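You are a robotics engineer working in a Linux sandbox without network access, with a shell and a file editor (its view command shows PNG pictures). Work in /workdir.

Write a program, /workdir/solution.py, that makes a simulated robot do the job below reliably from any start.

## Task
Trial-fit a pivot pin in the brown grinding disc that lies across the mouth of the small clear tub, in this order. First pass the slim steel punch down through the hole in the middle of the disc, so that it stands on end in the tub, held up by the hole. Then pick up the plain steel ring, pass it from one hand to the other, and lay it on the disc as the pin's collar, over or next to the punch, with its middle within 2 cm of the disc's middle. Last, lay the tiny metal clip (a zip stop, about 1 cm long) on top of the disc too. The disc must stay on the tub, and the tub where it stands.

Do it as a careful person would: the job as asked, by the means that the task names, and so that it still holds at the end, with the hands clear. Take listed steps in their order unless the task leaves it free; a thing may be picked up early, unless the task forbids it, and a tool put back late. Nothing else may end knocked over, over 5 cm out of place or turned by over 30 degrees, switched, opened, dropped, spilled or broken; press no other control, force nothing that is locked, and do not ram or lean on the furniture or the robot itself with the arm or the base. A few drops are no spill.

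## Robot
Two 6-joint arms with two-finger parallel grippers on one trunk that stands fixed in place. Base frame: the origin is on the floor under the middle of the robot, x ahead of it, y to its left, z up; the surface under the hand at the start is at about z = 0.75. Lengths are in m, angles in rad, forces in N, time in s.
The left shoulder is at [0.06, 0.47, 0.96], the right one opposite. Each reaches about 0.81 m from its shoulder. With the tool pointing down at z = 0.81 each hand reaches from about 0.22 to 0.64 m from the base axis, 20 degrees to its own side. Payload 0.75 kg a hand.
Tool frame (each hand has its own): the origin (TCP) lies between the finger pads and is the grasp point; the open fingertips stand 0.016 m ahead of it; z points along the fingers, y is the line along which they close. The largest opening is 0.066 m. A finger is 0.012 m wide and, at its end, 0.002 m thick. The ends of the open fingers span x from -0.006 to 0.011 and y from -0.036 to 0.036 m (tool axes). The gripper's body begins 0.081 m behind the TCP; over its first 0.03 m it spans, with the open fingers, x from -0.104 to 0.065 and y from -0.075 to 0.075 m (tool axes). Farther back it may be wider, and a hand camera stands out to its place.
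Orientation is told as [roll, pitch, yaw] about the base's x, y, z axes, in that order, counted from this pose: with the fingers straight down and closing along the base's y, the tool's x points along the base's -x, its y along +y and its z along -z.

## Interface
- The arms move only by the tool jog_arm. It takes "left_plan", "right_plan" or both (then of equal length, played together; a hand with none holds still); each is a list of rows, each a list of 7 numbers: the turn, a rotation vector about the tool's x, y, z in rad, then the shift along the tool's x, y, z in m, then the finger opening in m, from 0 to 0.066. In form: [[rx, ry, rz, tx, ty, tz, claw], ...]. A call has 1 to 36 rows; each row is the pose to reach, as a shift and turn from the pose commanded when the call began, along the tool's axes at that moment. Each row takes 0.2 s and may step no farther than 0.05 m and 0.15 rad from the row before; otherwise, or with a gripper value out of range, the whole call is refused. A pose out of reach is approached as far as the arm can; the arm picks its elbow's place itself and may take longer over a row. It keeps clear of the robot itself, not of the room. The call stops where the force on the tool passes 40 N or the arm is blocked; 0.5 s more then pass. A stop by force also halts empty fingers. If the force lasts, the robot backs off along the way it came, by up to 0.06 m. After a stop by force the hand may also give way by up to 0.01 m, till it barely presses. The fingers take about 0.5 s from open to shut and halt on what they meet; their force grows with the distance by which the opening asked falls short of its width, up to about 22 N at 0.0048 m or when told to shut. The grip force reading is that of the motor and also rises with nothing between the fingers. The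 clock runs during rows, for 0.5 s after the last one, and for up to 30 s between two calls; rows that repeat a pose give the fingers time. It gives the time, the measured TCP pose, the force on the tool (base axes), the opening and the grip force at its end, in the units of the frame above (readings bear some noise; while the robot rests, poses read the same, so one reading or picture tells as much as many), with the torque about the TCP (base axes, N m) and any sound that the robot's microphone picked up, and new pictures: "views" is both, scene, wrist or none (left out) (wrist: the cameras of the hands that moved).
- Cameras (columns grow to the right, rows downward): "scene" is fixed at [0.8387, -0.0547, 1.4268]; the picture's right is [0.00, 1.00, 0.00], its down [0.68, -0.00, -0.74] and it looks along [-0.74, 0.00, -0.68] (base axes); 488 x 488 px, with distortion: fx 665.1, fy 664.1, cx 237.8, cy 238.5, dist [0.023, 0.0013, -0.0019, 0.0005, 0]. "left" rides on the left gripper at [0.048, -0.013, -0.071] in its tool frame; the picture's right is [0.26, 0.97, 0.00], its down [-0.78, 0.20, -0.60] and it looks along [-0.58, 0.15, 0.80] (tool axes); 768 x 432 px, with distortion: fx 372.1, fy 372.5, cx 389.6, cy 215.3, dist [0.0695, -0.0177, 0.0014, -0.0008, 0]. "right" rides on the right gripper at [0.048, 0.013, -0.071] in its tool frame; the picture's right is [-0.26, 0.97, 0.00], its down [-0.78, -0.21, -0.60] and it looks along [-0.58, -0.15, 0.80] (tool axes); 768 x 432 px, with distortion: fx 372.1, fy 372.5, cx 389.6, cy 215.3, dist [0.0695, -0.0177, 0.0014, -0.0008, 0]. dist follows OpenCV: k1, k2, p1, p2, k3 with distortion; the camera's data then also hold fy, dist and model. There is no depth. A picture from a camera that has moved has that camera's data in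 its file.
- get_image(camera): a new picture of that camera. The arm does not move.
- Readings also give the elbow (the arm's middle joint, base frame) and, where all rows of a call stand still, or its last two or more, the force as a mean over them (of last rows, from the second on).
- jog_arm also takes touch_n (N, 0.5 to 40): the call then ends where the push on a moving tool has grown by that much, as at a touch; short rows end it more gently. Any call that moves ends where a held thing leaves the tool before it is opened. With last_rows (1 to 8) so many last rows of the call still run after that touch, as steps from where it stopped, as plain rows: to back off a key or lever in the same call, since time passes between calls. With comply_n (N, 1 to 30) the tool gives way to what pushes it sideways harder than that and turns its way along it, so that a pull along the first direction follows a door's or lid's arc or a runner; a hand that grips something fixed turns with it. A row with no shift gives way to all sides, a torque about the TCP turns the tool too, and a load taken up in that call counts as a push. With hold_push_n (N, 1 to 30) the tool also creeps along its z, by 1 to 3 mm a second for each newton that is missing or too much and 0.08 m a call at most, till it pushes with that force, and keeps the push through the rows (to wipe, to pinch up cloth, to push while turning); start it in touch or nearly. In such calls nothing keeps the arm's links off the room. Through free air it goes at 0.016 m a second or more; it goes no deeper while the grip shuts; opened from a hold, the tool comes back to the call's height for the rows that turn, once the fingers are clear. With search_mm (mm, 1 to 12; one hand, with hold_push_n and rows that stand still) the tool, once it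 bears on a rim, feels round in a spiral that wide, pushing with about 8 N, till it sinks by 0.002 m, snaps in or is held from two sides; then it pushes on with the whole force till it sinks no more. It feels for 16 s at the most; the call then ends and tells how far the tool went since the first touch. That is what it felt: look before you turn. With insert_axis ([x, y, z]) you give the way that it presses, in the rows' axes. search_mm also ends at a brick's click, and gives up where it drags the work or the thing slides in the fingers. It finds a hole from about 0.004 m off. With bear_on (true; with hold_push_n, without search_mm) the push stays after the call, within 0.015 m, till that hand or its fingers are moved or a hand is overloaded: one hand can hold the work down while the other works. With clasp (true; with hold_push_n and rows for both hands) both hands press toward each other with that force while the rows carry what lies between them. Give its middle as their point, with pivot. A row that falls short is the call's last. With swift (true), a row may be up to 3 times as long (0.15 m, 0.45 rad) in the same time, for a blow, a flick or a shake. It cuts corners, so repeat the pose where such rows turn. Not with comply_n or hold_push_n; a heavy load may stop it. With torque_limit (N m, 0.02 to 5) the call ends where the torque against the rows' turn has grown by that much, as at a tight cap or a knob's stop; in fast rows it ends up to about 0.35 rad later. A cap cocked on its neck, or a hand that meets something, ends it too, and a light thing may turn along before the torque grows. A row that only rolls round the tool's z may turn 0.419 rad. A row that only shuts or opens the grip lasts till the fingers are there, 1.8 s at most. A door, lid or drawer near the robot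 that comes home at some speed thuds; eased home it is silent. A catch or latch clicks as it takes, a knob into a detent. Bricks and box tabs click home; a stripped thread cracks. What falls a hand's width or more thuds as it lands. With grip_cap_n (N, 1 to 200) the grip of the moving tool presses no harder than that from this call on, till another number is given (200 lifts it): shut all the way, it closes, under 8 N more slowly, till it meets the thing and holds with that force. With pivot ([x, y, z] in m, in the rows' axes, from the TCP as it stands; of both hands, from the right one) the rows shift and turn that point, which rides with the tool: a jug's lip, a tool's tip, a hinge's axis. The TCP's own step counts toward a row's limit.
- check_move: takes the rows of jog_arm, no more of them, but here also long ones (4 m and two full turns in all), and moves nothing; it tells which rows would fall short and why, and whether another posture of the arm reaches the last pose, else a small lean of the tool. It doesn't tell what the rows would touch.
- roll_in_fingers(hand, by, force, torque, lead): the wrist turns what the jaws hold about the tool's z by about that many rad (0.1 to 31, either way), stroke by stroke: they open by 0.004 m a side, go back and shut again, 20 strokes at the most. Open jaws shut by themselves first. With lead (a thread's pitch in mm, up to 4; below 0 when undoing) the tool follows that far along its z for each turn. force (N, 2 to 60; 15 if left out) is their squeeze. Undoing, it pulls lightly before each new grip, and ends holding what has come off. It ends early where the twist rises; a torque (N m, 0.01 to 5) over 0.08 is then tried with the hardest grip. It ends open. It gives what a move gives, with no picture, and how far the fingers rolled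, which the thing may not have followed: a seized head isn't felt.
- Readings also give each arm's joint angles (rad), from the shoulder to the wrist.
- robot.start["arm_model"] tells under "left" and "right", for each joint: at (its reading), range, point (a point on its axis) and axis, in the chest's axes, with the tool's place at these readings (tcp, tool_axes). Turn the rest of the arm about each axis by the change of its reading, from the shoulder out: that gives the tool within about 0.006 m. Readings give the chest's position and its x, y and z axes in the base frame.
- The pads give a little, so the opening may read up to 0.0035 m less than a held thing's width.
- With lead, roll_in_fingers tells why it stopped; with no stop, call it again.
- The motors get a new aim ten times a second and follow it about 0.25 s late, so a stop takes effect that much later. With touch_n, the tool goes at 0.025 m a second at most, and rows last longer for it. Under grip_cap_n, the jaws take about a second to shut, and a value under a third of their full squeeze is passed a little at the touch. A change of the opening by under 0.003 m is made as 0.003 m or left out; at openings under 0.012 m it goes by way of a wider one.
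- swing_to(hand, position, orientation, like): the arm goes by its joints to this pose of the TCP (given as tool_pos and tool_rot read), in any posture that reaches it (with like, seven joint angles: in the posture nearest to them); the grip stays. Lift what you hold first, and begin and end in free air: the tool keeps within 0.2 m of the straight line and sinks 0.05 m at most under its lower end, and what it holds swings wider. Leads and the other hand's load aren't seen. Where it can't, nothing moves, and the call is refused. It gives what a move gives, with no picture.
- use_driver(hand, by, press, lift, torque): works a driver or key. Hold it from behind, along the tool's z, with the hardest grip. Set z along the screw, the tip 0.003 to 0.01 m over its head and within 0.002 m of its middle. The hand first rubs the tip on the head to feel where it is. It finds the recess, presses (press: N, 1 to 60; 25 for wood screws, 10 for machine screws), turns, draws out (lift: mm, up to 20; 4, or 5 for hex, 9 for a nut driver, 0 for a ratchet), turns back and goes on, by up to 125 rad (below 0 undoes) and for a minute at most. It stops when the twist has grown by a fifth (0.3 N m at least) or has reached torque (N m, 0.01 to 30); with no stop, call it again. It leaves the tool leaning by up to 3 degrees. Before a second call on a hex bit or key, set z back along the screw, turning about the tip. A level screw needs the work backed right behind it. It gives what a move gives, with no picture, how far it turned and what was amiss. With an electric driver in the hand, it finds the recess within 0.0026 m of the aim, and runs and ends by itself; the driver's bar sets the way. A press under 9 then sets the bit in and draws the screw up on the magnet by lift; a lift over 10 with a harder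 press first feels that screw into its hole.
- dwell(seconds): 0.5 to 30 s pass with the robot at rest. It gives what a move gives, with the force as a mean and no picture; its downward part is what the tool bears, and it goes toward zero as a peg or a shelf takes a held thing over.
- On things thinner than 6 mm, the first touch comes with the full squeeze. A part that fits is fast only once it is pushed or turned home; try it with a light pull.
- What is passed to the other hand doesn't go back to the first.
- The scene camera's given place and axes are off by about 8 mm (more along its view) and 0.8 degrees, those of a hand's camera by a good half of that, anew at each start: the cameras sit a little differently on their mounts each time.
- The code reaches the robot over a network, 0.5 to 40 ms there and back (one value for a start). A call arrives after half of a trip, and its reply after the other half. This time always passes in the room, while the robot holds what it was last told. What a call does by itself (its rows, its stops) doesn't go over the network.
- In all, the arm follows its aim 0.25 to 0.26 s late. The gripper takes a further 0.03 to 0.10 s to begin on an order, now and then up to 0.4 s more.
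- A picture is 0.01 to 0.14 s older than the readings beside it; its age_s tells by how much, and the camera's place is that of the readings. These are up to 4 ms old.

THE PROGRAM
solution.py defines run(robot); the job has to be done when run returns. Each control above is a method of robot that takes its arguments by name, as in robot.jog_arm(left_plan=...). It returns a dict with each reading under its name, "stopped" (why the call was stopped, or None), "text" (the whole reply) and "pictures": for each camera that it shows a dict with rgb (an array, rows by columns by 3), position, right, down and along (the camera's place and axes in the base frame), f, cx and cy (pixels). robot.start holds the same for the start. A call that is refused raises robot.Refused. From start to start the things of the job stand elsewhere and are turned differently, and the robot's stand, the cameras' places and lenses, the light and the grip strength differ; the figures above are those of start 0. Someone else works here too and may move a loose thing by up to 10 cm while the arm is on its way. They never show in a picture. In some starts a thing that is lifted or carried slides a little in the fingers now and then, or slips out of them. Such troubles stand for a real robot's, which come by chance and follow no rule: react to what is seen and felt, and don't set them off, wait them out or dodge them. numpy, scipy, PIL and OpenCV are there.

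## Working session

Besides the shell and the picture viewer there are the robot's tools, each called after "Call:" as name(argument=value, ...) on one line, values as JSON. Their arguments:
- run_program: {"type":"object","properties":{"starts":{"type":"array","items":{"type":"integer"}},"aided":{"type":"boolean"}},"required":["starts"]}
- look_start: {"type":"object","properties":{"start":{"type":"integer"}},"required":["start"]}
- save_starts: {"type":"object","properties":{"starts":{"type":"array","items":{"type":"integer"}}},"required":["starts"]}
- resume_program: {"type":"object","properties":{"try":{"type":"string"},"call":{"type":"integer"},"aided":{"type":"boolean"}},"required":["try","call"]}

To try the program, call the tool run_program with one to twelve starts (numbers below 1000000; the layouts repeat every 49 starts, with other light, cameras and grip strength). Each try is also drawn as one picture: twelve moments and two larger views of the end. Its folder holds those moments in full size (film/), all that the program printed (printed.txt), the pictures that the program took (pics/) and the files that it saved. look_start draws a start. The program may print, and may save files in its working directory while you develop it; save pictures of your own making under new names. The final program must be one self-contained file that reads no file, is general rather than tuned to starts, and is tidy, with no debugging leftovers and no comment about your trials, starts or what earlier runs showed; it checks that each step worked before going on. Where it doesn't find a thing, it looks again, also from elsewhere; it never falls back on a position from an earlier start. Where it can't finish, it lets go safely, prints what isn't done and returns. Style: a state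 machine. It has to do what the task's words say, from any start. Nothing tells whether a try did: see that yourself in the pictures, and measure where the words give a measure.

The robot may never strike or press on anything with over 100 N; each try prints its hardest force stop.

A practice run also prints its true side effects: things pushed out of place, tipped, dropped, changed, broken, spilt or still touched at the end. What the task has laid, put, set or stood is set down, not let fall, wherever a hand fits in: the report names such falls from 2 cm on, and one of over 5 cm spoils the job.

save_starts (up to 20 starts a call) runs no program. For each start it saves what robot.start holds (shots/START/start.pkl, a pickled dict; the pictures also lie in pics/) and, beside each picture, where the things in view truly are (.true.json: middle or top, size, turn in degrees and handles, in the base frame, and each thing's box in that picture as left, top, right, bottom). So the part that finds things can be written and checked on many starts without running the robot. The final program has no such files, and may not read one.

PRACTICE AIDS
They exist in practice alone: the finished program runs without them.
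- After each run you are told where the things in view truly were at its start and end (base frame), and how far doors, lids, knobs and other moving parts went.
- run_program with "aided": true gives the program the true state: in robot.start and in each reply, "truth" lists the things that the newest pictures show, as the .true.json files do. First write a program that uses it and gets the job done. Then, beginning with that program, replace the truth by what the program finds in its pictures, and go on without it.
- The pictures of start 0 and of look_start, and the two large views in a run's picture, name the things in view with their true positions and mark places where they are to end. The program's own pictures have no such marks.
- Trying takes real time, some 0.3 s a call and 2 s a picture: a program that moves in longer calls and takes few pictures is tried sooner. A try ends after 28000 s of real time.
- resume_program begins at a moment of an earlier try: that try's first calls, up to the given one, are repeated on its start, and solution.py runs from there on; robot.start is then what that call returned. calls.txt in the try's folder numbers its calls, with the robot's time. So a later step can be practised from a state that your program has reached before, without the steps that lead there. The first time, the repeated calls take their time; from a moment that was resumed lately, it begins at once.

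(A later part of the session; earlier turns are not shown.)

```bash
cd /workdir && cat src/20_view.py src/25_shapes.py
```

```text
# --------------------------------------------------------------------------
# Pictures

def sample(image, pixels):
    """Bilinear look-up at any array of pixels; NaN outside the picture."""
    flat = np.asarray(pixels, np.float32).reshape(-1, pixels.shape[-2], 2)
    values = cv2.remap(image, flat[..., 0], flat[..., 1], cv2.INTER_LINEAR,
                       borderMode=cv2.BORDER_CONSTANT, borderValue=(np.nan,) * 4)
    return values.reshape(pixels.shape[:-1] + image.shape[2:])


def blur(image, sigma):
    return cv2.GaussianBlur(image, (0, 0), sigma)


def finger_corners(opening, side):
    """In the tip frame: a finger's outer and two inner end corners, and two edges that run back."""
    mirror = np.array([1, side, 1])
    corners = np.array([[0.00475, 0.00165, 0.0005], [0.0049, 0.0001, 0.0002], [-0.0049, -0.0001, -0.0002]])
    edges = np.array([[0.202, 0.435, -1], [-0.362, 0.101, -1]])
    return (corners + opening / 2 * Y) * mirror, edges * mirror


def features(rgb, span):
    """Three channels: the edge direction as a doubled angle, and the green sheen of steel.

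    With a `span` (pixels) the picture is taken to show the table: the sheen is measured against
    that much of it, and edges that get browner as they get darker (joints, stains) are left out.
    """
    grey = rgb.mean(-1)
    green = blur((rgb[..., 1] - rgb[..., 0]) / (grey + 0.1), 0.9)
    shade = np.array(np.gradient(blur(grey, 0.6))) / (blur(grey, 4) + 0.15)
    tint = np.array(np.gradient(green))
    down, across = np.stack([shade, 2.5 * tint], 1)
    power = blur((down ** 2 + across ** 2).sum(0), 0.6)
    edges = blur(np.dstack([(down ** 2 - across ** 2).sum(0), -2 * (across * down).sum(0)]), 0.6)
    edges /= (power + 0.4 * blur(power, 3) + max(3 * np.median(power), 0.015 ** 2))[..., None]
    if not span:
        return np.dstack([edges, 0 * green])
    table = cv2.medianBlur(np.uint8(np.clip(128 + 600 * green, 0, 255)), span | 1)
    sheen = (green - (table.astype(np.float32) - 128) / 600) / 0.04
    steely = np.clip(1 + blur(sheen, 1.2), 0, 1)
    return np.dstack([edges * steely[..., None], np.clip(sheen, 0, 1)])


class View:
    """A picture, white-balanced on the table, and the camera that took it."""

    def __init__(self, picture, camera=None):
        axes = Rotation.from_matrix(np.array([picture[k] for k in ("right", "down", "along")]).T)
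        self.pose = pose(picture["position"], axes.as_matrix()) if camera is None else camera
        self.focus = np.array([picture["f"], picture.get("fy", picture["f"])])
        self.middle = np.array([picture["cx"], picture["cy"]])
        self.distortion = np.array(picture.get("dist", np.zeros(5)), float)
        rgb = picture["rgb"].astype(np.float32)
        level = rgb.mean(-1)
        white = np.median(rgb[level >= np.percentile(level, 65)], axis=0)
        self.rgb = rgb / np.maximum(white, 1).astype(np.float32)
        self.grey = blur(self.rgb.mean(-1), 0.8)
        self.hidden = np.zeros(level.shape, np.float32)  # NaN where something is in the way
        self.arm = self.q = self.opening = self.field = None

    @property
    def eye(self):
        return self.pose[:3, 3]

    def project(self, points):
        v = (np.asarray(points) - self.eye) @ self.pose[:3, :3]
        flat = v[..., :2] / np.maximum(v[..., 2:], 1e-3)
        x, y = np.clip(flat[..., 0], -1.3, 1.3), np.clip(flat[..., 1], -0.8, 0.8)  # the lens model's range
        k1, k2, p1, p2, k3 = self.distortion
        r = x * x + y * y
        gain = r * (k1 + r * (k2 + r * k3))
        bend = np.stack([x * gain + 2 * p1 * x * y + p2 * (r + 2 * x * x),
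                         y * gain + 2 * p2 * x * y + p1 * (r + 2 * y * y)], -1)
        return (flat + bend) * self.focus + self.middle

    def mask(self, points):
        """Hides the convex body that the points span."""
        points = points[(points - self.eye) @ self.pose[:3, 2] > 0.01]
        if len(points):
            mask = np.zeros(self.hidden.shape, np.uint8)
            cv2.fillConvexPoly(mask, cv2.convexHull(np.int32(self.project(points))), 1)
            self.hidden[cv2.dilate(mask, np.ones((7, 7), np.uint8)) > 0] = np.nan

    def mask_fingers(self, tip, opening):
        reach = np.linspace(0, 0.075, 10)[:, None]
        for side in (-1, 1):
            (outer, near, far), (back_outer, back_far) = finger_corners(opening, side)
            self.mask(carry(tip, np.vstack([outer + reach * back_outer, near, far + reach * back_far])))

    def read(self, place=None):
        """Works out the features, as of a surface if a place on it is given."""
        span = 0 if place is None else round(0.03 * self.focus[0] / np.linalg.norm(place - self.eye))
        self.field = features(self.rgb, span) + self.hidden[..., None]
        return self

    def sees(self, points):
        """The share of the points that show in the picture."""
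        return np.isfinite(self.plan(self.hidden, np.atleast_2d(points))).mean(-1)

    def plan(self, image, grid):
        """The image as it lies on a grid of points; NaN where they cannot be seen."""
        hidden = self.hidden if image.ndim == 2 else self.hidden[..., None]
        return sample(image + hidden, self.project(grid))


def level_grid(middle, half, step):
    """Points on a level square; rows run along x, columns along y."""
    span = np.arange(-round(half / step), round(half / step) + 1) * step
    return middle + span[:, None, None] * X + span[None, :, None] * Y


def edge_normals(view, points, tangents, outwards):
    pixels = view.project(points)
    along = unit(view.project(points + 1e-4 * tangents) - pixels)
    normals = along[:, ::-1] * [1, -1]
    facing = ((view.project(points + 1e-4 * outwards) - pixels) * normals).sum(1)
    return pixels, normals * np.where(facing < 0, -1, 1)[:, None]


def trace_edges(image, pixels, normals, reach, least):
    """The steepest rise along each normal: where it is, and whether it is steep enough."""
    steps = np.arange(-reach, reach + 0.1, 0.5)
    rise = np.gradient(sample(image, pixels[:, None] + steps[:, None] * normals[:, None]), 0.5, axis=1)
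    seen = np.isfinite(rise)
    rise = np.where(seen, rise, -1.0)
    rows, best = np.arange(len(rise)), np.clip(rise.argmax(1), 1, len(steps) - 2)
    before, peak, after = (rise[rows, best + k] for k in (-1, 0, 1))
    fine = np.clip(0.5 * (before - after) / np.minimum(before - 2 * peak + after, -1e-9), -1, 1)
    good = (peak > least) & seen[rows, best - 1] & seen[rows, best + 1]
    return pixels + (steps[best] + 0.5 * fine)[:, None] * normals, good


def fit_outline(view, image, frame, outline, reaches, spread, least):
    """Moves a frame until its outline (points, tangents, bright sides) lies on the image's edges.

    Returns the frame and the share of the outline that is confirmed.
    """
    twist = np.zeros(6)
    for reach in reaches:
        now = frame @ nudge(twist)
        points, tangents, outwards = outline(now)
        pixels, normals = edge_normals(view, carry(now, points), tangents @ now[:3, :3].T,
                                       outwards @ now[:3, :3].T)
        found, good = trace_edges(image, pixels, normals, reach, least)

        def misses(x):
            return ((view.project(carry(frame @ nudge(x), points)) - found) * normals).sum(1)[good]

        twist = robust_fit(misses, spread, scale=max(0.5, reach / 6))
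    return frame @ nudge(twist), np.sum(np.abs(misses(twist)) < 1.0) / len(points)


def find_fingers(views):
    """Where the camera sits in the tip frame, from views with the hand wide open, or None.

    The fingers are black and do not move in the picture, so they stay dark in all views.
    """
    view = views[-1]
    image = np.minimum(np.max([v.grey for v in views], axis=0), 0.8)
    parts = []
    for side in (-1, 1):
        (outer, near, far), (back_outer, back_far) = finger_corners(view.opening, side)
        for start, along, outward, span in ((outer, back_outer, X + side * Y, (0.002, 0.022, 14)),
                                            (near, far - near, Z, (0.15, 0.85, 10)),
                                            (far, back_far, -X, (0.002, 0.03, 14))):
            parts += [(start + s * along, unit(along), outward) for s in np.linspace(*span)]
    outline = tuple(map(np.array, zip(*parts)))
    tip = view.pose @ inverse(view.arm.camera)
    _, normals = edge_normals(view, carry(tip, outline[0]), *(a @ tip[:3, :3].T for a in outline[1:]))
    shifts = np.mgrid[-0.018:0.0181:0.0012, -0.018:0.0181:0.0012, -0.018:0.0181:0.003].reshape(3, -1).T
    pixels, soft = view.project(carry(tip, outline[0] + shifts[:, None])), blur(image, 2)
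    contrast = np.nansum(sample(soft, pixels + 3 * normals) - sample(soft, pixels - 3 * normals), axis=1)
    tip, share = fit_outline(view, image, tip @ pose(shifts[contrast.argmax()]), lambda _: outline,
                             (8, 4, 2), [0.01] * 3 + [0.008] * 3, 0.03)
    return inverse(tip) @ view.pose if share > 0.7 else None


def spot_disc(view, middle, half):
    """Roughly where a dark brown disc with a pale middle lies near a point, or None."""
    step = 0.002
    grid = level_grid(np.r_[middle[:2], DISC_TOP], half + 0.055, step)
    rgb = view.plan(blur(view.rgb, 1.0), grid)
    grey = rgb.mean(-1)
    with np.errstate(invalid="ignore"):
        brown = (grey < 0.6) & (rgb[..., 0] - rgb[..., 2] > 0.1 * (grey + 0.05))
        pale = grey > 0.45
    radius = np.linalg.norm(level_grid(np.zeros(3), 0.054, step), axis=-1)
    face, around = (radius > 0.018) & (radius < 0.039), (radius > 0.045) & (radius < 0.054)

    def share(mask, zone):
        return cv2.filter2D(mask.astype(np.float32), -1, zone / zone.sum(), borderType=cv2.BORDER_CONSTANT)

    score = (share(brown, face) - share(pale & ~brown, face) - share(brown, around)
             - 0.3 * share(brown, radius < 0.012))
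    best = np.unravel_index(score.argmax(), score.shape)
    return grid[best] if score[best] > 0.3 else None


def fit_disc(view, middle, tilt):
    """The frame of the disc's top face, fitted to its rim and its bush, and the share confirmed."""
    def outline(frame):
        rim, bush = (heading(np.linspace(0, 2 * np.pi, n, endpoint=False)) for n in (110, 50))
        near = (rim * (carry(inverse(frame), view.eye) - DISC_RADIUS * rim)).sum(1) > 0
        points = np.vstack([DISC_RADIUS * rim - DISC_EDGE * near[:, None] * Z,
                            BUSH_RADIUS * bush + BUSH_RISE * Z])
        outwards = np.vstack([rim, -bush])
        return points, np.cross(outwards, Z), outwards

    scale = view.focus[0] / np.linalg.norm(middle - view.eye)
    return fit_outline(view, view.grey + view.hidden, pose(middle), outline,
                       (round(0.006 * scale) + 2, 6, 3, 2), [0.02] * 3 + [tilt, tilt, 1e-6], 0.012)


def find_disc(view, near, tilt=0.02):
    """The frame of the disc, at a place or some way from it, or None."""
    middles = [middle for middle in (near, spot_disc(view, near, 0.13)) if middle is not None]
    frame, share = max((fit_disc(view, middle, tilt) for middle in middles), key=lambda fit: fit[1])
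    return frame if share > 0.4 else None


# --------------------------------------------------------------------------
# Calibration

# How far each link may be off: shift and turn in the frame of its joint, the last at the tip.
LINK_SPREAD = np.array([[0.003, 0.003, 0.003, 0.008, 0.008, 0.020],
                        [0.001, 0.001, 0.001, 0.003, 0.003, 0.020],
                        [0.001, 0.001, 0.001, 0.003, 0.003, 0.025],
                        [0.001, 0.001, 0.001, 0.003, 0.003, 0.050],
                        [0.001, 0.001, 0.001, 0.003, 0.003, 0.045],
                        [0.001, 0.001, 0.001, 0.003, 0.003, 0.070],
                        [0.004, 0.004, 0.004, 0.005, 0.005, 0.005]])


def calibrate(arms, sightings, disc):
    """Fits both arms' links, and the disc's place, to sightings of the level disc.

    A sighting is (arm, joint angles, the disc's frame in the camera's). Returns the place.
    """
    size = LINK_SPREAD.size
    spread = np.r_[np.tile(LINK_SPREAD.ravel(), len(arms)), 0.02, 0.02]
    noise = np.array([0.0007, 0.0007, 0.0007, 0.006, 0.006])
    x = np.zeros(len(spread))
    for done in range(9):
        errors = (x * spread)[:-2].reshape(len(arms), 7, 6)
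        for arm, twists in zip(arms, errors):
            arm.real = Chain([link @ nudge(twist) for link, twist in zip(arm.design, twists)])
        place = disc + np.r_[(x * spread)[-2:], 0]
        normal, slope = np.eye(len(x)), x.copy()
        for arm, q, seen in sightings:
            frames = arm.real.frames(q)
            found = frames[-1] @ arm.camera @ seen
            r = np.r_[found[:3, 3] - place, found[:2, 2]] / noise
            axes = frames[:, :3, :3].transpose(0, 2, 1)
            by_link = np.zeros((7, 6, 5))
            by_link[:, :3, :3] = axes
            by_link[:, 3:, :3] = np.cross(axes, (found[:3, 3] - frames[:, :3, 3])[:, None])
            by_link[:, 3:, 3:] = np.cross(axes, found[:3, 2])[..., :2]
            jac = np.zeros((len(x), 5))
            jac[arms.index(arm) * size:][:size] = by_link.reshape(size, 5)
            jac[-2:, :2] = -np.eye(2)
            jac *= spread[:, None] / noise
            weight = 1 if done < 3 else 1 / (1 + r @ r / 15)
            normal += weight * jac @ jac.T
            slope += weight * jac @ r
        x -= np.linalg.solve(normal, slope)
    return place


# --------------------------------------------------------------------------
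# Finding the steel things. They mirror the room, so their brightness tells nothing.

class Shape:
    """Marks on and around a thing, in its own frame, that are matched against a picture's features.

    A mark lies beside a point of a stroke, by its offset as seen from the camera. It weighs, for
    or against the thing, an edge that runs along the stroke and the sheen of steel.
    `height` is that of its middle where it lies, `yaws` are the turns that make it look different,
    `widths` are the least and most that the fingers read when they hold it well, and `squeeze`
    is the force that they carry it with.
    """

    def __init__(self, name, strokes, height=0.0, yaws=(0,), widths=None, squeeze=FULL_SQUEEZE):
        self.name, self.height, self.yaws, self.widths, self.squeeze = name, height, yaws, widths, squeeze
        self.body = np.vstack([points for points, _, _, by_edge, _ in strokes if by_edge > 0])
        marks = np.vstack([np.column_stack([points, np.broadcast_to(tangents, points.shape),
                                            np.broadcast_to(offset, len(points)),
                                            np.tile(weights, (len(points), 1)) / len(points) / len(offsets)])
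                           for points, tangents, offsets, *weights in strokes for offset in offsets])
        self.points, self.tangents, self.offsets, self.by_edge, self.by_sheen = (
            marks[:, :3], marks[:, 3:6], marks[:, 6], marks[:, 7], marks[:, 8])

    def marks(self, frames, eye):
        axes = frames[:, :3, :3].transpose(0, 2, 1)
        points, tangents = self.points @ axes + frames[:, None, :3, 3], self.tangents @ axes
        return points + self.offsets[:, None] * unit(np.cross(tangents, points - eye)), tangents

    def scores(self, view, frames):
        """How well each of the frames explains the picture: about 1 at best, 0 by chance."""
        points, tangents = self.marks(frames, view.eye)
        pixels = view.project(points)
        u, v = unit(view.project(points + 1e-4 * tangents) - pixels).transpose(2, 0, 1)
        seen = np.nan_to_num(sample(view.field, pixels))
        match = seen[..., 0] * (u * u - v * v) + seen[..., 1] * 2 * u * v
        match = np.where(self.by_edge < 0, np.maximum(match, 0), match)
        return match @ self.by_edge + seen[..., 2] @ self.by_sheen

    def refine(self, views, frame, spread, count, trust=0.0):
        """The best frame within `spread` (shifts and turns in its own axes) and its score.

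        `trust` is the score that it costs to go to the end of the spread.
        """
        chance, best = np.random.default_rng(0), np.zeros((1, 6))
        for shrink, keep in ((1, 24), (0.4, 12), (0.2, 6), (0.1, 3), (0.04, 1)):
            strides = chance.uniform(-shrink, shrink, (count, 6)) * chance.uniform(0.4, 1, (count, 1))
            parts = best[np.arange(count) % len(best)] + strides
            parts[:len(best)] = best
            parts = np.clip(parts, -1.2, 1.2) * (np.array(spread) > 0)
            twists, moves = parts * spread, np.tile(np.eye(4), (count, 1, 1))
            moves[:, :3, 3], moves[:, :3, :3] = twists[:, :3], Rotation.from_rotvec(twists[:, 3:]).as_matrix()
            scores = np.mean([self.scores(view, frame @ moves) for view in views], axis=0)
            order = np.argsort(trust * (parts ** 2).sum(1) - scores)
            best, count = parts[order[:keep]], max(count // 2, 100)
        return frame @ moves[order[0]], scores[order[0]]

    def candidates(self, view, middle, half, count):
        """The likeliest frames of the thing lying level near a point, best first, with scores."""
        step = 0.0008
        grid = level_grid(middle + self.height * Z, half + 0.04, step)
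        rgb = view.plan(view.rgb, grid)
        unseen = np.isnan(rgb[..., :1])
        plan = blur(features(np.where(unseen, np.float32(1), rgb), 40), 0.7)
        plan *= 1 - cv2.dilate(np.uint8(unseen), np.ones((5, 5), np.uint8))[..., None]
        size = (fft.next_fast_len(len(plan)),) * 2
        spectrum, best, turns = fft.rfft2(plan.transpose(2, 0, 1), size), -np.ones(plan.shape[:2]), 0
        for yaw in self.yaws:
            (points,), (tangents,) = self.marks(pose(axes=turn(yaw * Z))[None], Z)
            v, u, _ = tangents.T
            kernel = np.zeros(size + (3,), np.float32)
            np.add.at(kernel, tuple(np.round(points[:, :2] / step).astype(int).T),
                      np.c_[self.by_edge * (u * u - v * v), self.by_edge * 2 * u * v, self.by_sheen])
            score = fft.irfft2((spectrum * fft.rfft2(kernel.transpose(2, 0, 1)).conj()).sum(0), size)
            score = score[:len(plan), :len(plan)]
            turns, best = np.where(score > best, yaw, turns), np.maximum(score, best)
        found = []
        view.read(middle)
        for _ in range(count):
            peak = np.unravel_index(best.argmax(), best.shape)
            best[np.linalg.norm(grid - grid[peak], axis=-1) < 0.012] = -1
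            found.append(max((self.refine([view], pose(grid[peak], turn((turns[peak] + flip) * Z)),
                                          [0.004, 0.002, 0, 0, 0, 0.12], 300)
                              for flip in (0, np.pi)), key=lambda fit: fit[1]))
        return sorted(found, key=lambda fit: -fit[1])


def punch_shape():
    """Its x runs from the head to the tip."""
    half, clear = PUNCH_LENGTH / 2, 0.002
    along = np.linspace(-half + 0.001, half - 0.001, 32)
    axis, radius = along[:, None] * X, np.interp(along, *PUNCH_PROFILE)
    ends = np.array([-half * X, half * X])
    beyond = np.vstack([ends * stretch for stretch in (1.07, 1.15, 1.25, 1.4)])
    strokes = [
        (axis, X, [radius, -radius], 0.8, 0),
        (axis, X, [0.65 * radius, -0.65 * radius], 0, 0.5),
        (axis, X, [radius + clear, -radius - clear], -0.4, -0.4),
        (beyond, X, [-0.003, -0.001, 0.001, 0.003], -0.3, -0.3),
        (axis[-4:], X, [0.0033, -0.0033], -0.08, -0.08),
        (axis[:4], X, [0.0033, -0.0033], 0.04, 0.08),
        (ends, Y, [0], 0.08, 0)]
    return Shape("punch", strokes, PUNCH_RADIUS, np.radians(np.arange(0, 180, 6)), (0.005, 0.0095))


def head_shape():
    """What shows of the punch above the disc. Its x runs down from the flat top."""
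    along = np.linspace(0.001, 0.012, 12)
    axis, radius = along[:, None] * X, np.interp(along - PUNCH_LENGTH / 2, *PUNCH_PROFILE)
    outward = heading(np.linspace(0, 2 * np.pi, 20, endpoint=False))[:, ::-1]
    strokes = [
        (axis, X, [radius, -radius], 0.6, 0),
        (radius[0] * outward, np.cross(X, outward), [0], 0.4, 0),
        (axis, X, [radius + 0.002, -radius - 0.002], -0.3, 0)]
    return Shape("head of the punch", strokes)


def ring_shape():
    """Its z is its axis. It is held lightly, so that it does not shoot off if it slips."""
    outward = heading(np.linspace(0, 2 * np.pi, 36, endpoint=False))
    wire, along = RING_RADIUS * outward, np.cross(Z, outward)
    strokes = [
        (wire, along, [RING_WIRE, -RING_WIRE], 1.0, 0),
        (wire, along, [0.001, -0.001], 0, 0.5),
        (wire, along, [RING_WIRE + 0.002, -RING_WIRE - 0.002], -0.4, -0.5)]
    return Shape("ring", strokes, RING_WIRE, widths=(0.0205, 0.025), squeeze=2)


def clip_shape():
    """Its x runs along it; what shows is its flat top."""
    strokes, top = [], CLIP_HEIGHT / 2 * Z
    for along, across, length, width, weight in ((X, Y, CLIP_LENGTH, CLIP_WIDTH, 0.3),
                                                 (Y, X, CLIP_WIDTH, CLIP_LENGTH, 0.2)):
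        line = np.linspace(-0.42, 0.42, 7)[:, None] * length * along + top
        for out in (across, -across):
            edge = line + width / 2 * out
            beyond = edge[[0, 0, -1, -1]] + np.array([[-0.005], [-0.003], [0.003], [0.005]]) * along
            strokes += [(edge, along, [0], weight, 0),
                        (edge - 0.001 * out, along, [0], 0, 0.5 * weight),
                        (edge + 0.0035 * out, along, [0], -0.4 * weight, -0.4 * weight),
                        (beyond, along, [0], -0.6 * weight, -0.4 * weight)]
    return Shape("clip", strokes, CLIP_HEIGHT / 2, np.radians(np.arange(0, 180, 15)), (0.0012, 0.014))


PUNCH, HEAD, RING, CLIP = punch_shape(), head_shape(), ring_shape(), clip_shape()
```

```bash
cd /workdir && cat src/30_room.py src/40_eyes.py
```

```text
# --------------------------------------------------------------------------
# Keeping clear

def box_points(low, high, step):
    spans = [np.linspace(a, b, int(np.ceil((b - a) / step)) + 1) for a, b in zip(low, high)]
    points = np.stack(np.meshgrid(*spans), -1).reshape(-1, 3)
    return points[((points == low) | (points == high)).any(1)]


HAND_BODY = np.vstack([box_points([-0.045, -0.075, -0.130], [0.065, 0.075, -0.097], 0.02),
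                       box_points([-0.104, -0.040, -0.150], [-0.045, 0.040, -0.097], 0.02),
                       box_points([0.030, -0.030, -0.097], [0.065, 0.030, -0.078], 0.02),
                       box_points([-0.040, -0.040, -0.260], [0.040, 0.040, -0.130], 0.04)])

SCATTER = np.random.default_rng(0).laplace(0, 0.04, (200, 3))  # how far things that fall bounce aside


def finger_points(opening):
    """Points along the edges of both fingers, in the tip frame."""
    back = np.linspace(0, 0.09, 16)[:, None, None]
    ends = np.array([[0.005, 0.0, 0], [0.005, 0.002, 0], [-0.005, 0.0, 0], [-0.005, 0.002, 0]])
    slopes = np.array([[0.2, 0.1, -1], [0.2, 0.435, -1], [-0.36, 0.1, -1], [-0.36, 0.435, -1]])
    one = (ends + back * slopes).reshape(-1, 3) + opening / 2 * Y
    return np.vstack([one, one * [1, -1, 1]])


class Room:
    """What a hand must not run into: the table, the robot's own platform, the tub, the other hand."""

    def __init__(self, arms):
        self.arms = arms
        self.disc = self.home = np.array([0.45, 0.0, DISC_TOP])  # where it is, and where it was first seen
        self.top = DISC_TOP + BUSH_RISE  # of what stands in the middle of the disc
        self.chance = np.random.default_rng(0)

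    def other(self, arm):
        return self.arms[1 - self.arms.index(arm)]

    def nearest(self, point):
        return min(self.arms, key=lambda arm: apart(arm.shoulder, point))

    def from_middle(self, points):
        return np.hypot(np.maximum(apart(points, self.disc) - BUSH_RADIUS, 0),
                        np.maximum(points[:, 2] - self.top, 0))

    def distance(self, points):
        """From each point to the nearest fixed thing other than the table."""
        platform = np.hypot(*np.maximum(points[:, [0, 2]] - PLATFORM_EDGE, 0).T)
        wall = np.interp(points[:, 2], (TABLE, DISC_TOP - 0.008), (TUB_FOOT, TUB_RADIUS))
        tub = np.hypot(np.maximum(apart(points, self.disc) - wall, 0), np.maximum(points[:, 2] - DISC_TOP, 0))
        bases = [apart(points, arm.shoulder) - BASE_RADIUS for arm in self.arms]
        return np.min([platform, tub, self.from_middle(points), *bases], axis=0)

    def from_store(self, points):
        x, y, z = points.T
        return min(np.maximum(np.minimum(y - self.home[1] + right, ahead - x), z - top).min()
                   for right, ahead, top in STORES)

    def outlet(self, points):
        """The level shift that takes the points out from under the tub's rim."""
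        offsets = (points[points[:, 2] < DISC_TOP - 0.01] - self.disc) * [1, 1, 0]
        innermost = min(offsets, key=np.linalg.norm, default=X)
        return unit(innermost) * max(TUB_RADIUS + 0.004 - np.linalg.norm(innermost), 0)

    def handy(self, arm, places):
        """Whether the arm could pick up a small thing at each of these places on the table."""
        behind = places + 0.06 * unit((arm.shoulder - places) * [1, 1, 0])
        return ((apart(places, arm.shoulder) < 0.68) & (places[..., 0] > TABLE_EDGE)
                & (apart(places, self.disc) > 0.05) & (apart(behind, self.disc) > 0.09))

    def hazard(self, arm, start, goal):
        """The length of a carry, weighted by how hard it would be to get back what falls on the way."""
        landings = np.linspace(start[:3, 3], goal[:3, 3], len(SCATTER)) + SCATTER
        own, others = self.handy(arm, landings), self.handy(self.other(arm), landings)
        return (0.1 + 0.3 * np.mean(~own) + np.mean(~own & ~others)) * remoteness(start, goal, 0.15)

    def crowding(self, tip, opening=None):
        """How tight it is for a hand at work; the fingers count only if their opening is given."""
        body, fingers = carry(tip, HAND_BODY), np.inf
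        if opening is not None:
            measure = self.from_middle if tip[2, 3] > DISC_TOP - 0.01 else self.distance
            fingers = measure(carry(tip, finger_points(opening))).min()
        free = min(self.distance(body).min(), body[:, 2].min() - TABLE)
        if fingers < 0.001 or free < 0.01:
            return np.inf
        return max(1 - fingers / 0.01, 0) + max(1 - free / 0.03, 0) + 30 * max(-self.from_store(body), 0)

    def leeway(self, arm, tip):
        """How far a hand in transit, with what it holds, is from everything, wherever the tub may be."""
        points = carry(tip, np.vstack([HAND_BODY, arm.front()]))
        between = cdist(points[::2], self.other(arm).hull()[::2]).min() - 0.015
        return min(self.distance(points).min(), between,
                   points[:, 2].min() - self.top + 0.03, self.from_store(points) + 0.03)

    def arch(self, arm, start, goal, bulge, margin):
        """Postures from one to another along a way that bulges so, or None if it leaves too little leeway."""
        ends = [min(margin, self.leeway(arm, arm.real.end(q)) - 0.004) for q in (start, goal)]
        knots, path = sweep(start, goal, 2 * np.linalg.norm(bulge)), []
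        for part, q in zip(np.linspace(0, 1, len(knots) + 1)[1:], knots):
            tip = shifted(arm.real.end(q), bulge * np.sin(np.pi / 2 * min(1, 4 * part, 4 - 4 * part)))
            q = arm.real.solve(tip, q)
            if not arm.within_limits(q, 0.1) or self.leeway(arm, tip) < np.interp(part, (0.3, 0.7), ends):
                return None
            path.append(q)
        return path

    def route(self, arm, goal, margin):
        """Postures that lead to the goal: straight, arching up or aside, or by way of the parking place."""
        bulges = [rise * Z for rise in (0, 0.015, 0.03, 0.05, 0.08)]
        bulges += [size * unit(0.7 * Z + 0.7 * arm.side * Y + self.chance.uniform(-1, 1, 3))
                   for size in np.linspace(0.03, 0.2, 60)]
        for knots in ([arm.q, goal], [arm.q, arm.parked, goal]):
            legs = [next(filter(None, (self.arch(arm, a, b, bulge, margin) for bulge in bulges)), None)
                    for a, b in zip(knots, knots[1:])]
            if all(legs):
                return sum(legs, [])
        raise Setback(f"there is no clear way for the {arm.name} arm")

    def travel(self, arm, goal, margin=0.025):
        """Takes the hand to a pose; the other one makes way unless it holds something."""
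        q = arm.posture(goal)
        if q is None:
            raise Setback(f"the {arm.name} arm cannot reach that far")
        if not self.other(arm).held:
            self.park(self.other(arm))
        arm.follow(self.route(arm, q, margin))

    def park(self, arm):
        if np.abs(arm.q - arm.parked).max() > 0.05:
            arm.follow(self.route(arm, arm.parked, 0.025))

    def withdraw(self, arm):
        """Takes the hand away from the other one and up into free air."""
        if np.linalg.norm(gap(arm.tip, self.other(arm).tip)[:3]) < 0.05:
            arm.glide(arm.tip @ pose(-0.05 * Z), 0.006, free=False)
        aside = self.outlet(carry(arm.tip, arm.front()))
        if aside.any():
            arm.glide(shifted(arm.tip, aside + 0.005 * Z), 0.004, free=False)
        lacking = self.top + 0.02 - carry(arm.tip, arm.front())[:, 2].min()
        if lacking > 0:
            arm.glide(shifted(arm.tip, lacking * Z), 0.006, free=False)
        if arm.adrift:
            arm.anchor(arm.q)
        if not arm.held and arm.claw < WIDE_OPEN:
            arm.grip(WIDE_OPEN)

    def vantage(self, arm, target, away, slope, earlier=()):
        """A pose whose camera looks down on the target at about that slope, unlike the earlier views."""
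        other, here, aim = self.other(arm), arm.tip, inverse(arm.gaze())
        in_the_way, closing = target - other.hull(), other.tip[:3, 1]
        options = []
        for azimuth, steeper in itertools.product(np.arange(0, 2 * np.pi, np.pi / 10), (0, 0.15, 0.3, -0.15)):
            sight = heading(azimuth) * np.cos(slope + steeper) - Z * np.sin(slope + steeper)
            beside = np.linalg.norm(np.cross(in_the_way[in_the_way @ sight > 0.005], sight), axis=1)
            cost = (3 * abs(steeper) + 3 * max(1 - beside.min(initial=1) / 0.015, 0)
                    + sum(12 * max(sight @ unit(target - view.eye) - 0.75, 0) for view in earlier))
            if target[2] < DISC_TOP - 0.01:
                past_rim = apart(at_height(target, sight, DISC_TOP), self.disc) - TUB_RADIUS
                cost += np.interp(past_rim, (0, 0.025), (6, 0))
            if other.held is RING:  # it shows only through the gap between the fingers
                cost += 8 * abs(abs(sight @ closing) - 0.35)
            for roll, farther in itertools.product(np.arange(0, 2 * np.pi, np.pi / 5), (0, 0.035, 0.07, 0.11)):
                axes = axes_along(sight, heading(azimuth + np.pi / 2)) @ turn(roll * Z)
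                tip = pose(target - (away + farther) * sight, axes) @ aim
                way = remoteness(here, tip, 0.2)
                options.append((cost + 15 * farther + way + self.chance.uniform(0, 0.3), tip))

        def surcharge(tip):
            strain = arm.strain(tip)
            clear = strain < 3 and min(self.leeway(arm, shifted(tip, up * Z)) for up in (0, 0.04)) > 0.022
            return strain if clear else np.inf

        tip = cheapest(options, surcharge)
        if tip is None:
            raise Setback(f"the {arm.name} hand finds no place to look from")
        return tip


# --------------------------------------------------------------------------
# Looking

LOW, STEEP = 0.5, 1.0  # slopes of the line of sight
FAINT, CLEAR = 0.4, 0.55  # scores that are worth a closer look, and that settle the matter


class Eyes:
    """Finds the disc and the things, always in fresh pictures."""

    def __init__(self, robot, room):
        self.robot, self.room = robot, room
        self.scene_shift = np.zeros(3)
        self.last_seen = {}
        self.doubts = []  # places where a thing seemed to lie but was not found or not caught

    def look(self, arm, target, away, slope, earlier=()):
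        if not self.room.other(arm).held:
            self.room.park(self.room.other(arm))
        self.room.travel(arm, self.room.vantage(arm, target, away, slope, earlier))
        return arm.look()

    def disc_from_afar(self):
        """Roughly where the scene camera sees the disc, or None."""
        scene = View(self.robot.get_image(camera="scene")["pictures"]["scene"])
        middle = spot_disc(scene, np.array([0.45, 0.0, 0.0]), 0.3)
        return None if middle is None else middle + self.scene_shift

    def locate_disc(self):
        """Finds the disc anew, with the scene camera or else from high above."""
        middle, views = self.disc_from_afar(), []
        while middle is None:
            if len(views) == 4:
                raise Setback("the disc is not to be seen")
            views.append(self.look(self.room.arms[len(views) // 2], self.room.disc, 0.35, STEEP, views))
            middle = spot_disc(views[-1], self.room.disc, 0.3)
        self.room.disc = middle

    def mount_camera(self, arm):
        """Measures where the camera sits, by the fingers in its pictures."""
        views = [View(self.robot.start["pictures"][arm.name])]
        for aside in (0, 0.1, -0.1, 0.05):
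            self.room.travel(arm, shifted(arm.real.end(arm.parked), aside * Y + abs(aside) * X))
            views.append(arm.look())
            camera = find_fingers(views)
            if camera is not None:
                arm.camera = camera
                return
        raise Setback(f"the {arm.name} camera does not show the fingers")

    def outlooks(self, arm, count):
        """Turns of the hand, with distances, that show the disc from postures unlike each other."""
        room, outlooks, postures = self.room, [], []
        least, most = [-1.3, -0.3, -2.9, 0.16], [1.3, 1.35, 2.9, 0.22]
        for yaw, lean, roll, away in room.chance.uniform(least, most, (2500, 4)):
            axes = tool_axes(arm.outward(room.disc) + yaw, lean, roll)
            tip = arm.facing(axes, room.disc, away)
            q = arm.posture(tip) if len(outlooks) < 100 and (tip @ arm.camera)[2, 2] < -0.6 else None
            if q is not None and q[2] > 1.0 and abs(q[3]) < 1.9 and room.leeway(arm, tip) > 0.05:
                outlooks.append((axes, away))
                postures.append(q * [3, 3, 2, 1, 1.5, 0.6])
        if len(outlooks) < count:
            raise Setback(f"the disc is too far from the {arm.name} arm")
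        postures = np.array(postures)
        chosen = [np.linalg.norm(postures - postures.mean(0), axis=1).argmin()]
        while len(chosen) < count:
            chosen.append(cdist(postures, postures[chosen]).min(1).argmax())
        return [outlooks[i] for i in chosen[:1] + sorted(chosen[1:], key=lambda i: postures[i, 5])]

    def calibrate_arms(self):
        """Looks at the disc from many postures and fits the arms' links to what was seen."""
        room, sightings, guess = self.room, [], self.room.disc
        for arm in room.arms:
            arm.real = Chain(arm.design)
        for arm in room.arms:
            for axes, away in self.outlooks(arm, 7):
                tip = arm.facing(axes, room.disc, away)
                if arm.posture(tip) is None:
                    continue
                room.travel(arm, tip)
                view = arm.look()
                frame = find_disc(view, room.disc, tilt=0.1)
                if frame is not None:
                    sightings.append((arm, view.q, inverse(view.pose) @ frame))
                    room.disc = calibrate(room.arms, sightings, guess)
            room.park(arm)
        for arm in room.arms:
            misses = [np.linalg.norm((arm.real.end(q) @ arm.camera @ seen)[:3, 3] - room.disc)
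                      for looker, q, seen in sightings if looker is arm]
            if len(misses) < 4 or max(misses) > 0.003:
                raise Setback(f"the {arm.name} arm's sightings of the disc do not agree")
        middle = self.disc_from_afar()
        if middle is not None:
            if apart(middle, guess) > 0.008:
                raise Setback("the tub has been moved")
            self.scene_shift += room.disc - middle

    def study_disc(self, arm, slope, rise=0.0):
        """Two views of the disc from different sides, made to agree on where it is."""
        room, views = self.room, []
        for _ in range(6):
            view = self.look(arm, room.disc + rise * Z, 0.17, slope, views)
            frame = find_disc(view, room.disc)
            if frame is None:
                middle = self.disc_from_afar()
                if middle is not None and apart(middle, room.disc) > 0.015:
                    room.disc = middle
                continue
            if not views or np.linalg.norm(frame[:3, 3] - room.disc) > 0.007:
                room.disc, views = frame[:3, 3], []
            view.pose = shifted(view.pose, room.disc - frame[:3, 3])
            views.append(view.read())
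            if len(views) == 2:
                return views
        raise Setback("the disc is not to be seen well")

    def punch_head(self, views):
        """Where the top of the standing punch is from the disc's middle, by low views, or None."""
        upright = pose(self.room.disc + PUNCH_PROUD * Z, axes_along(X, -Z))
        frame, score = HEAD.refine(views, upright, [0.001, 0.01, 0.01, 0, 0.22, 0.22], 4000, trust=0.02)
        return frame[:3, 3] - self.room.disc if score > 0.22 else None

    def on_disc(self, shape, views):
        """The frame of a thing that lies on the disc, by steep views, or None."""
        disc = self.room.disc
        if shape is RING:
            views = [view.read() for view in views]
            lying = pose(disc + (BUSH_RISE + RING_WIRE) * Z), [0.035, 0.035, 0.0015, 0.15, 0.15, 0]
            leaning = pose(disc + 0.008 * Z), [0.014, 0.014, 0.004, 0.9, 0.9, 0]  # against the punch
            for (guess, spread), least in ((lying, 0.38), (leaning, 0.35)):
                frame, score = RING.refine(views, guess, spread, 8000, trust=0.01)
                if score > least:
                    return frame
            return None
        found = [frame for view in views for frame, _ in shape.candidates(view, disc, 0.005, 2)]
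        frame, score = max((shape.refine(views, frame, [0.002, 0.002, 0.001, 0, 0, 0.1], 300) for frame in found),
                           key=lambda fit: fit[1])
        return frame if score > CLEAR and apart(frame[:3, 3], disc) < DISC_RADIUS else None

    def on_table(self, view):
        """Prepares a view for finding things on the table, and notes if the tub has been moved."""
        room = self.room
        frame = find_disc(view, room.disc)
        if frame is not None:
            middle = at_height(view.eye, frame[:3, 3] - view.eye, room.disc[2])
            if apart(middle, room.disc) > 0.01:
                room.disc = middle
        rim = room.disc + TUB_RADIUS * heading(np.arange(0, 2 * np.pi, 0.3))
        view.mask(np.vstack([rim, (rim - room.disc) * 0.6 + [*room.disc[:2], TABLE]]))
        view.mask(box_points([0.0, -0.7, TABLE], [PLATFORM_EDGE[0], 0.7, PLATFORM_EDGE[1]], 0.04))
        return view

    def confirm(self, shape, near):
        """The frame of a thing that lies on the table about there, by two close looks, or None."""
        arm, near, views = self.room.nearest(near), np.r_[near[:2], TABLE], []
        for _ in range(2):
            views.append(self.on_table(self.look(arm, near, 0.17, STEEP - 0.1, views)))
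        best, least = None, CLEAR
        for found in [frame for view in views for frame, _ in shape.candidates(view, near, 0.02, 1)]:
            for frame in (found, found @ pose(axes=turn(np.pi * Z))):
                fits = [shape.refine([view], frame, [0.005, 0.005, 0, 0, 0, 0.1], 600) for view in views]
                score = np.mean([fit[1] for fit in fits])
                if score > least:
                    best, least = max(fits, key=lambda fit: fit[1])[0], score
        return best

    def search(self, shape, side):
        """Looks for the thing where it was last seen, then on that side of the table, then all over."""
        room = self.room
        cells = level_grid(np.array([0.5, 0.0, TABLE]), 0.5, 0.02)
        reach = np.min([apart(cells, arm.shoulder) for arm in room.arms], axis=0)
        chances = np.where((cells[..., 1] - room.disc[1]) * side > 0, 1.0, 0.1)
        chances *= np.where(np.abs(cells[..., 1]) < 0.37, 1, 0.2) * np.where(reach < 0.68, 1, 0.3)
        if shape in self.last_seen:
            chances += 30 * np.exp(-(apart(cells, self.last_seen[shape]) / 0.1) ** 2)
            if apart(self.last_seen[shape], room.disc) < TUB_RADIUS + 0.03:
                frame = self.on_disc(shape, self.study_disc(room.nearest(room.disc), STEEP))
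                if frame is not None:
                    return frame
        chances *= (cells[..., 0] > 0.25) & (np.abs(cells[..., 1] - room.home[1]) < 0.48) & (reach < 0.75)
        chances *= apart(cells, room.disc) > TUB_FOOT + 0.006
        views = []
        for _ in range(20):
            target = cells.reshape(-1, 3)[(blur(chances, 3) * (chances > 0)).argmax()]
            views.append(self.on_table(self.look(room.nearest(target), target, 0.26, STEEP, views[-1:])))
            for frame, score in shape.candidates(views[-1], target, 0.16, 4):
                doubted = sum(apart(frame[:3, 3], place) < 0.015 for place in self.doubts)
                if score > FAINT + 0.2 * doubted and frame[0, 3] > 0.21:
                    found = self.confirm(shape, frame[:3, 3])
                    if found is not None:
                        self.last_seen[shape] = found[:3, 3]
                        return found
                    self.doubts.append(frame[:3, 3])
            shown = views[-1].sees(cells[..., None, :] + 0.008 * heading(np.arange(4) * np.pi / 2)) == 1
            near = (np.linalg.norm(cells - views[-1].eye, axis=-1) < 0.36) & (apart(cells, target) < 0.18)
            chances *= np.where(shown & near, 0.1, np.where(apart(cells, target) < 0.05, 0.7, 1))
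        self.doubts.clear()
        raise Lost(f"the {shape.name} is not to be found")
```

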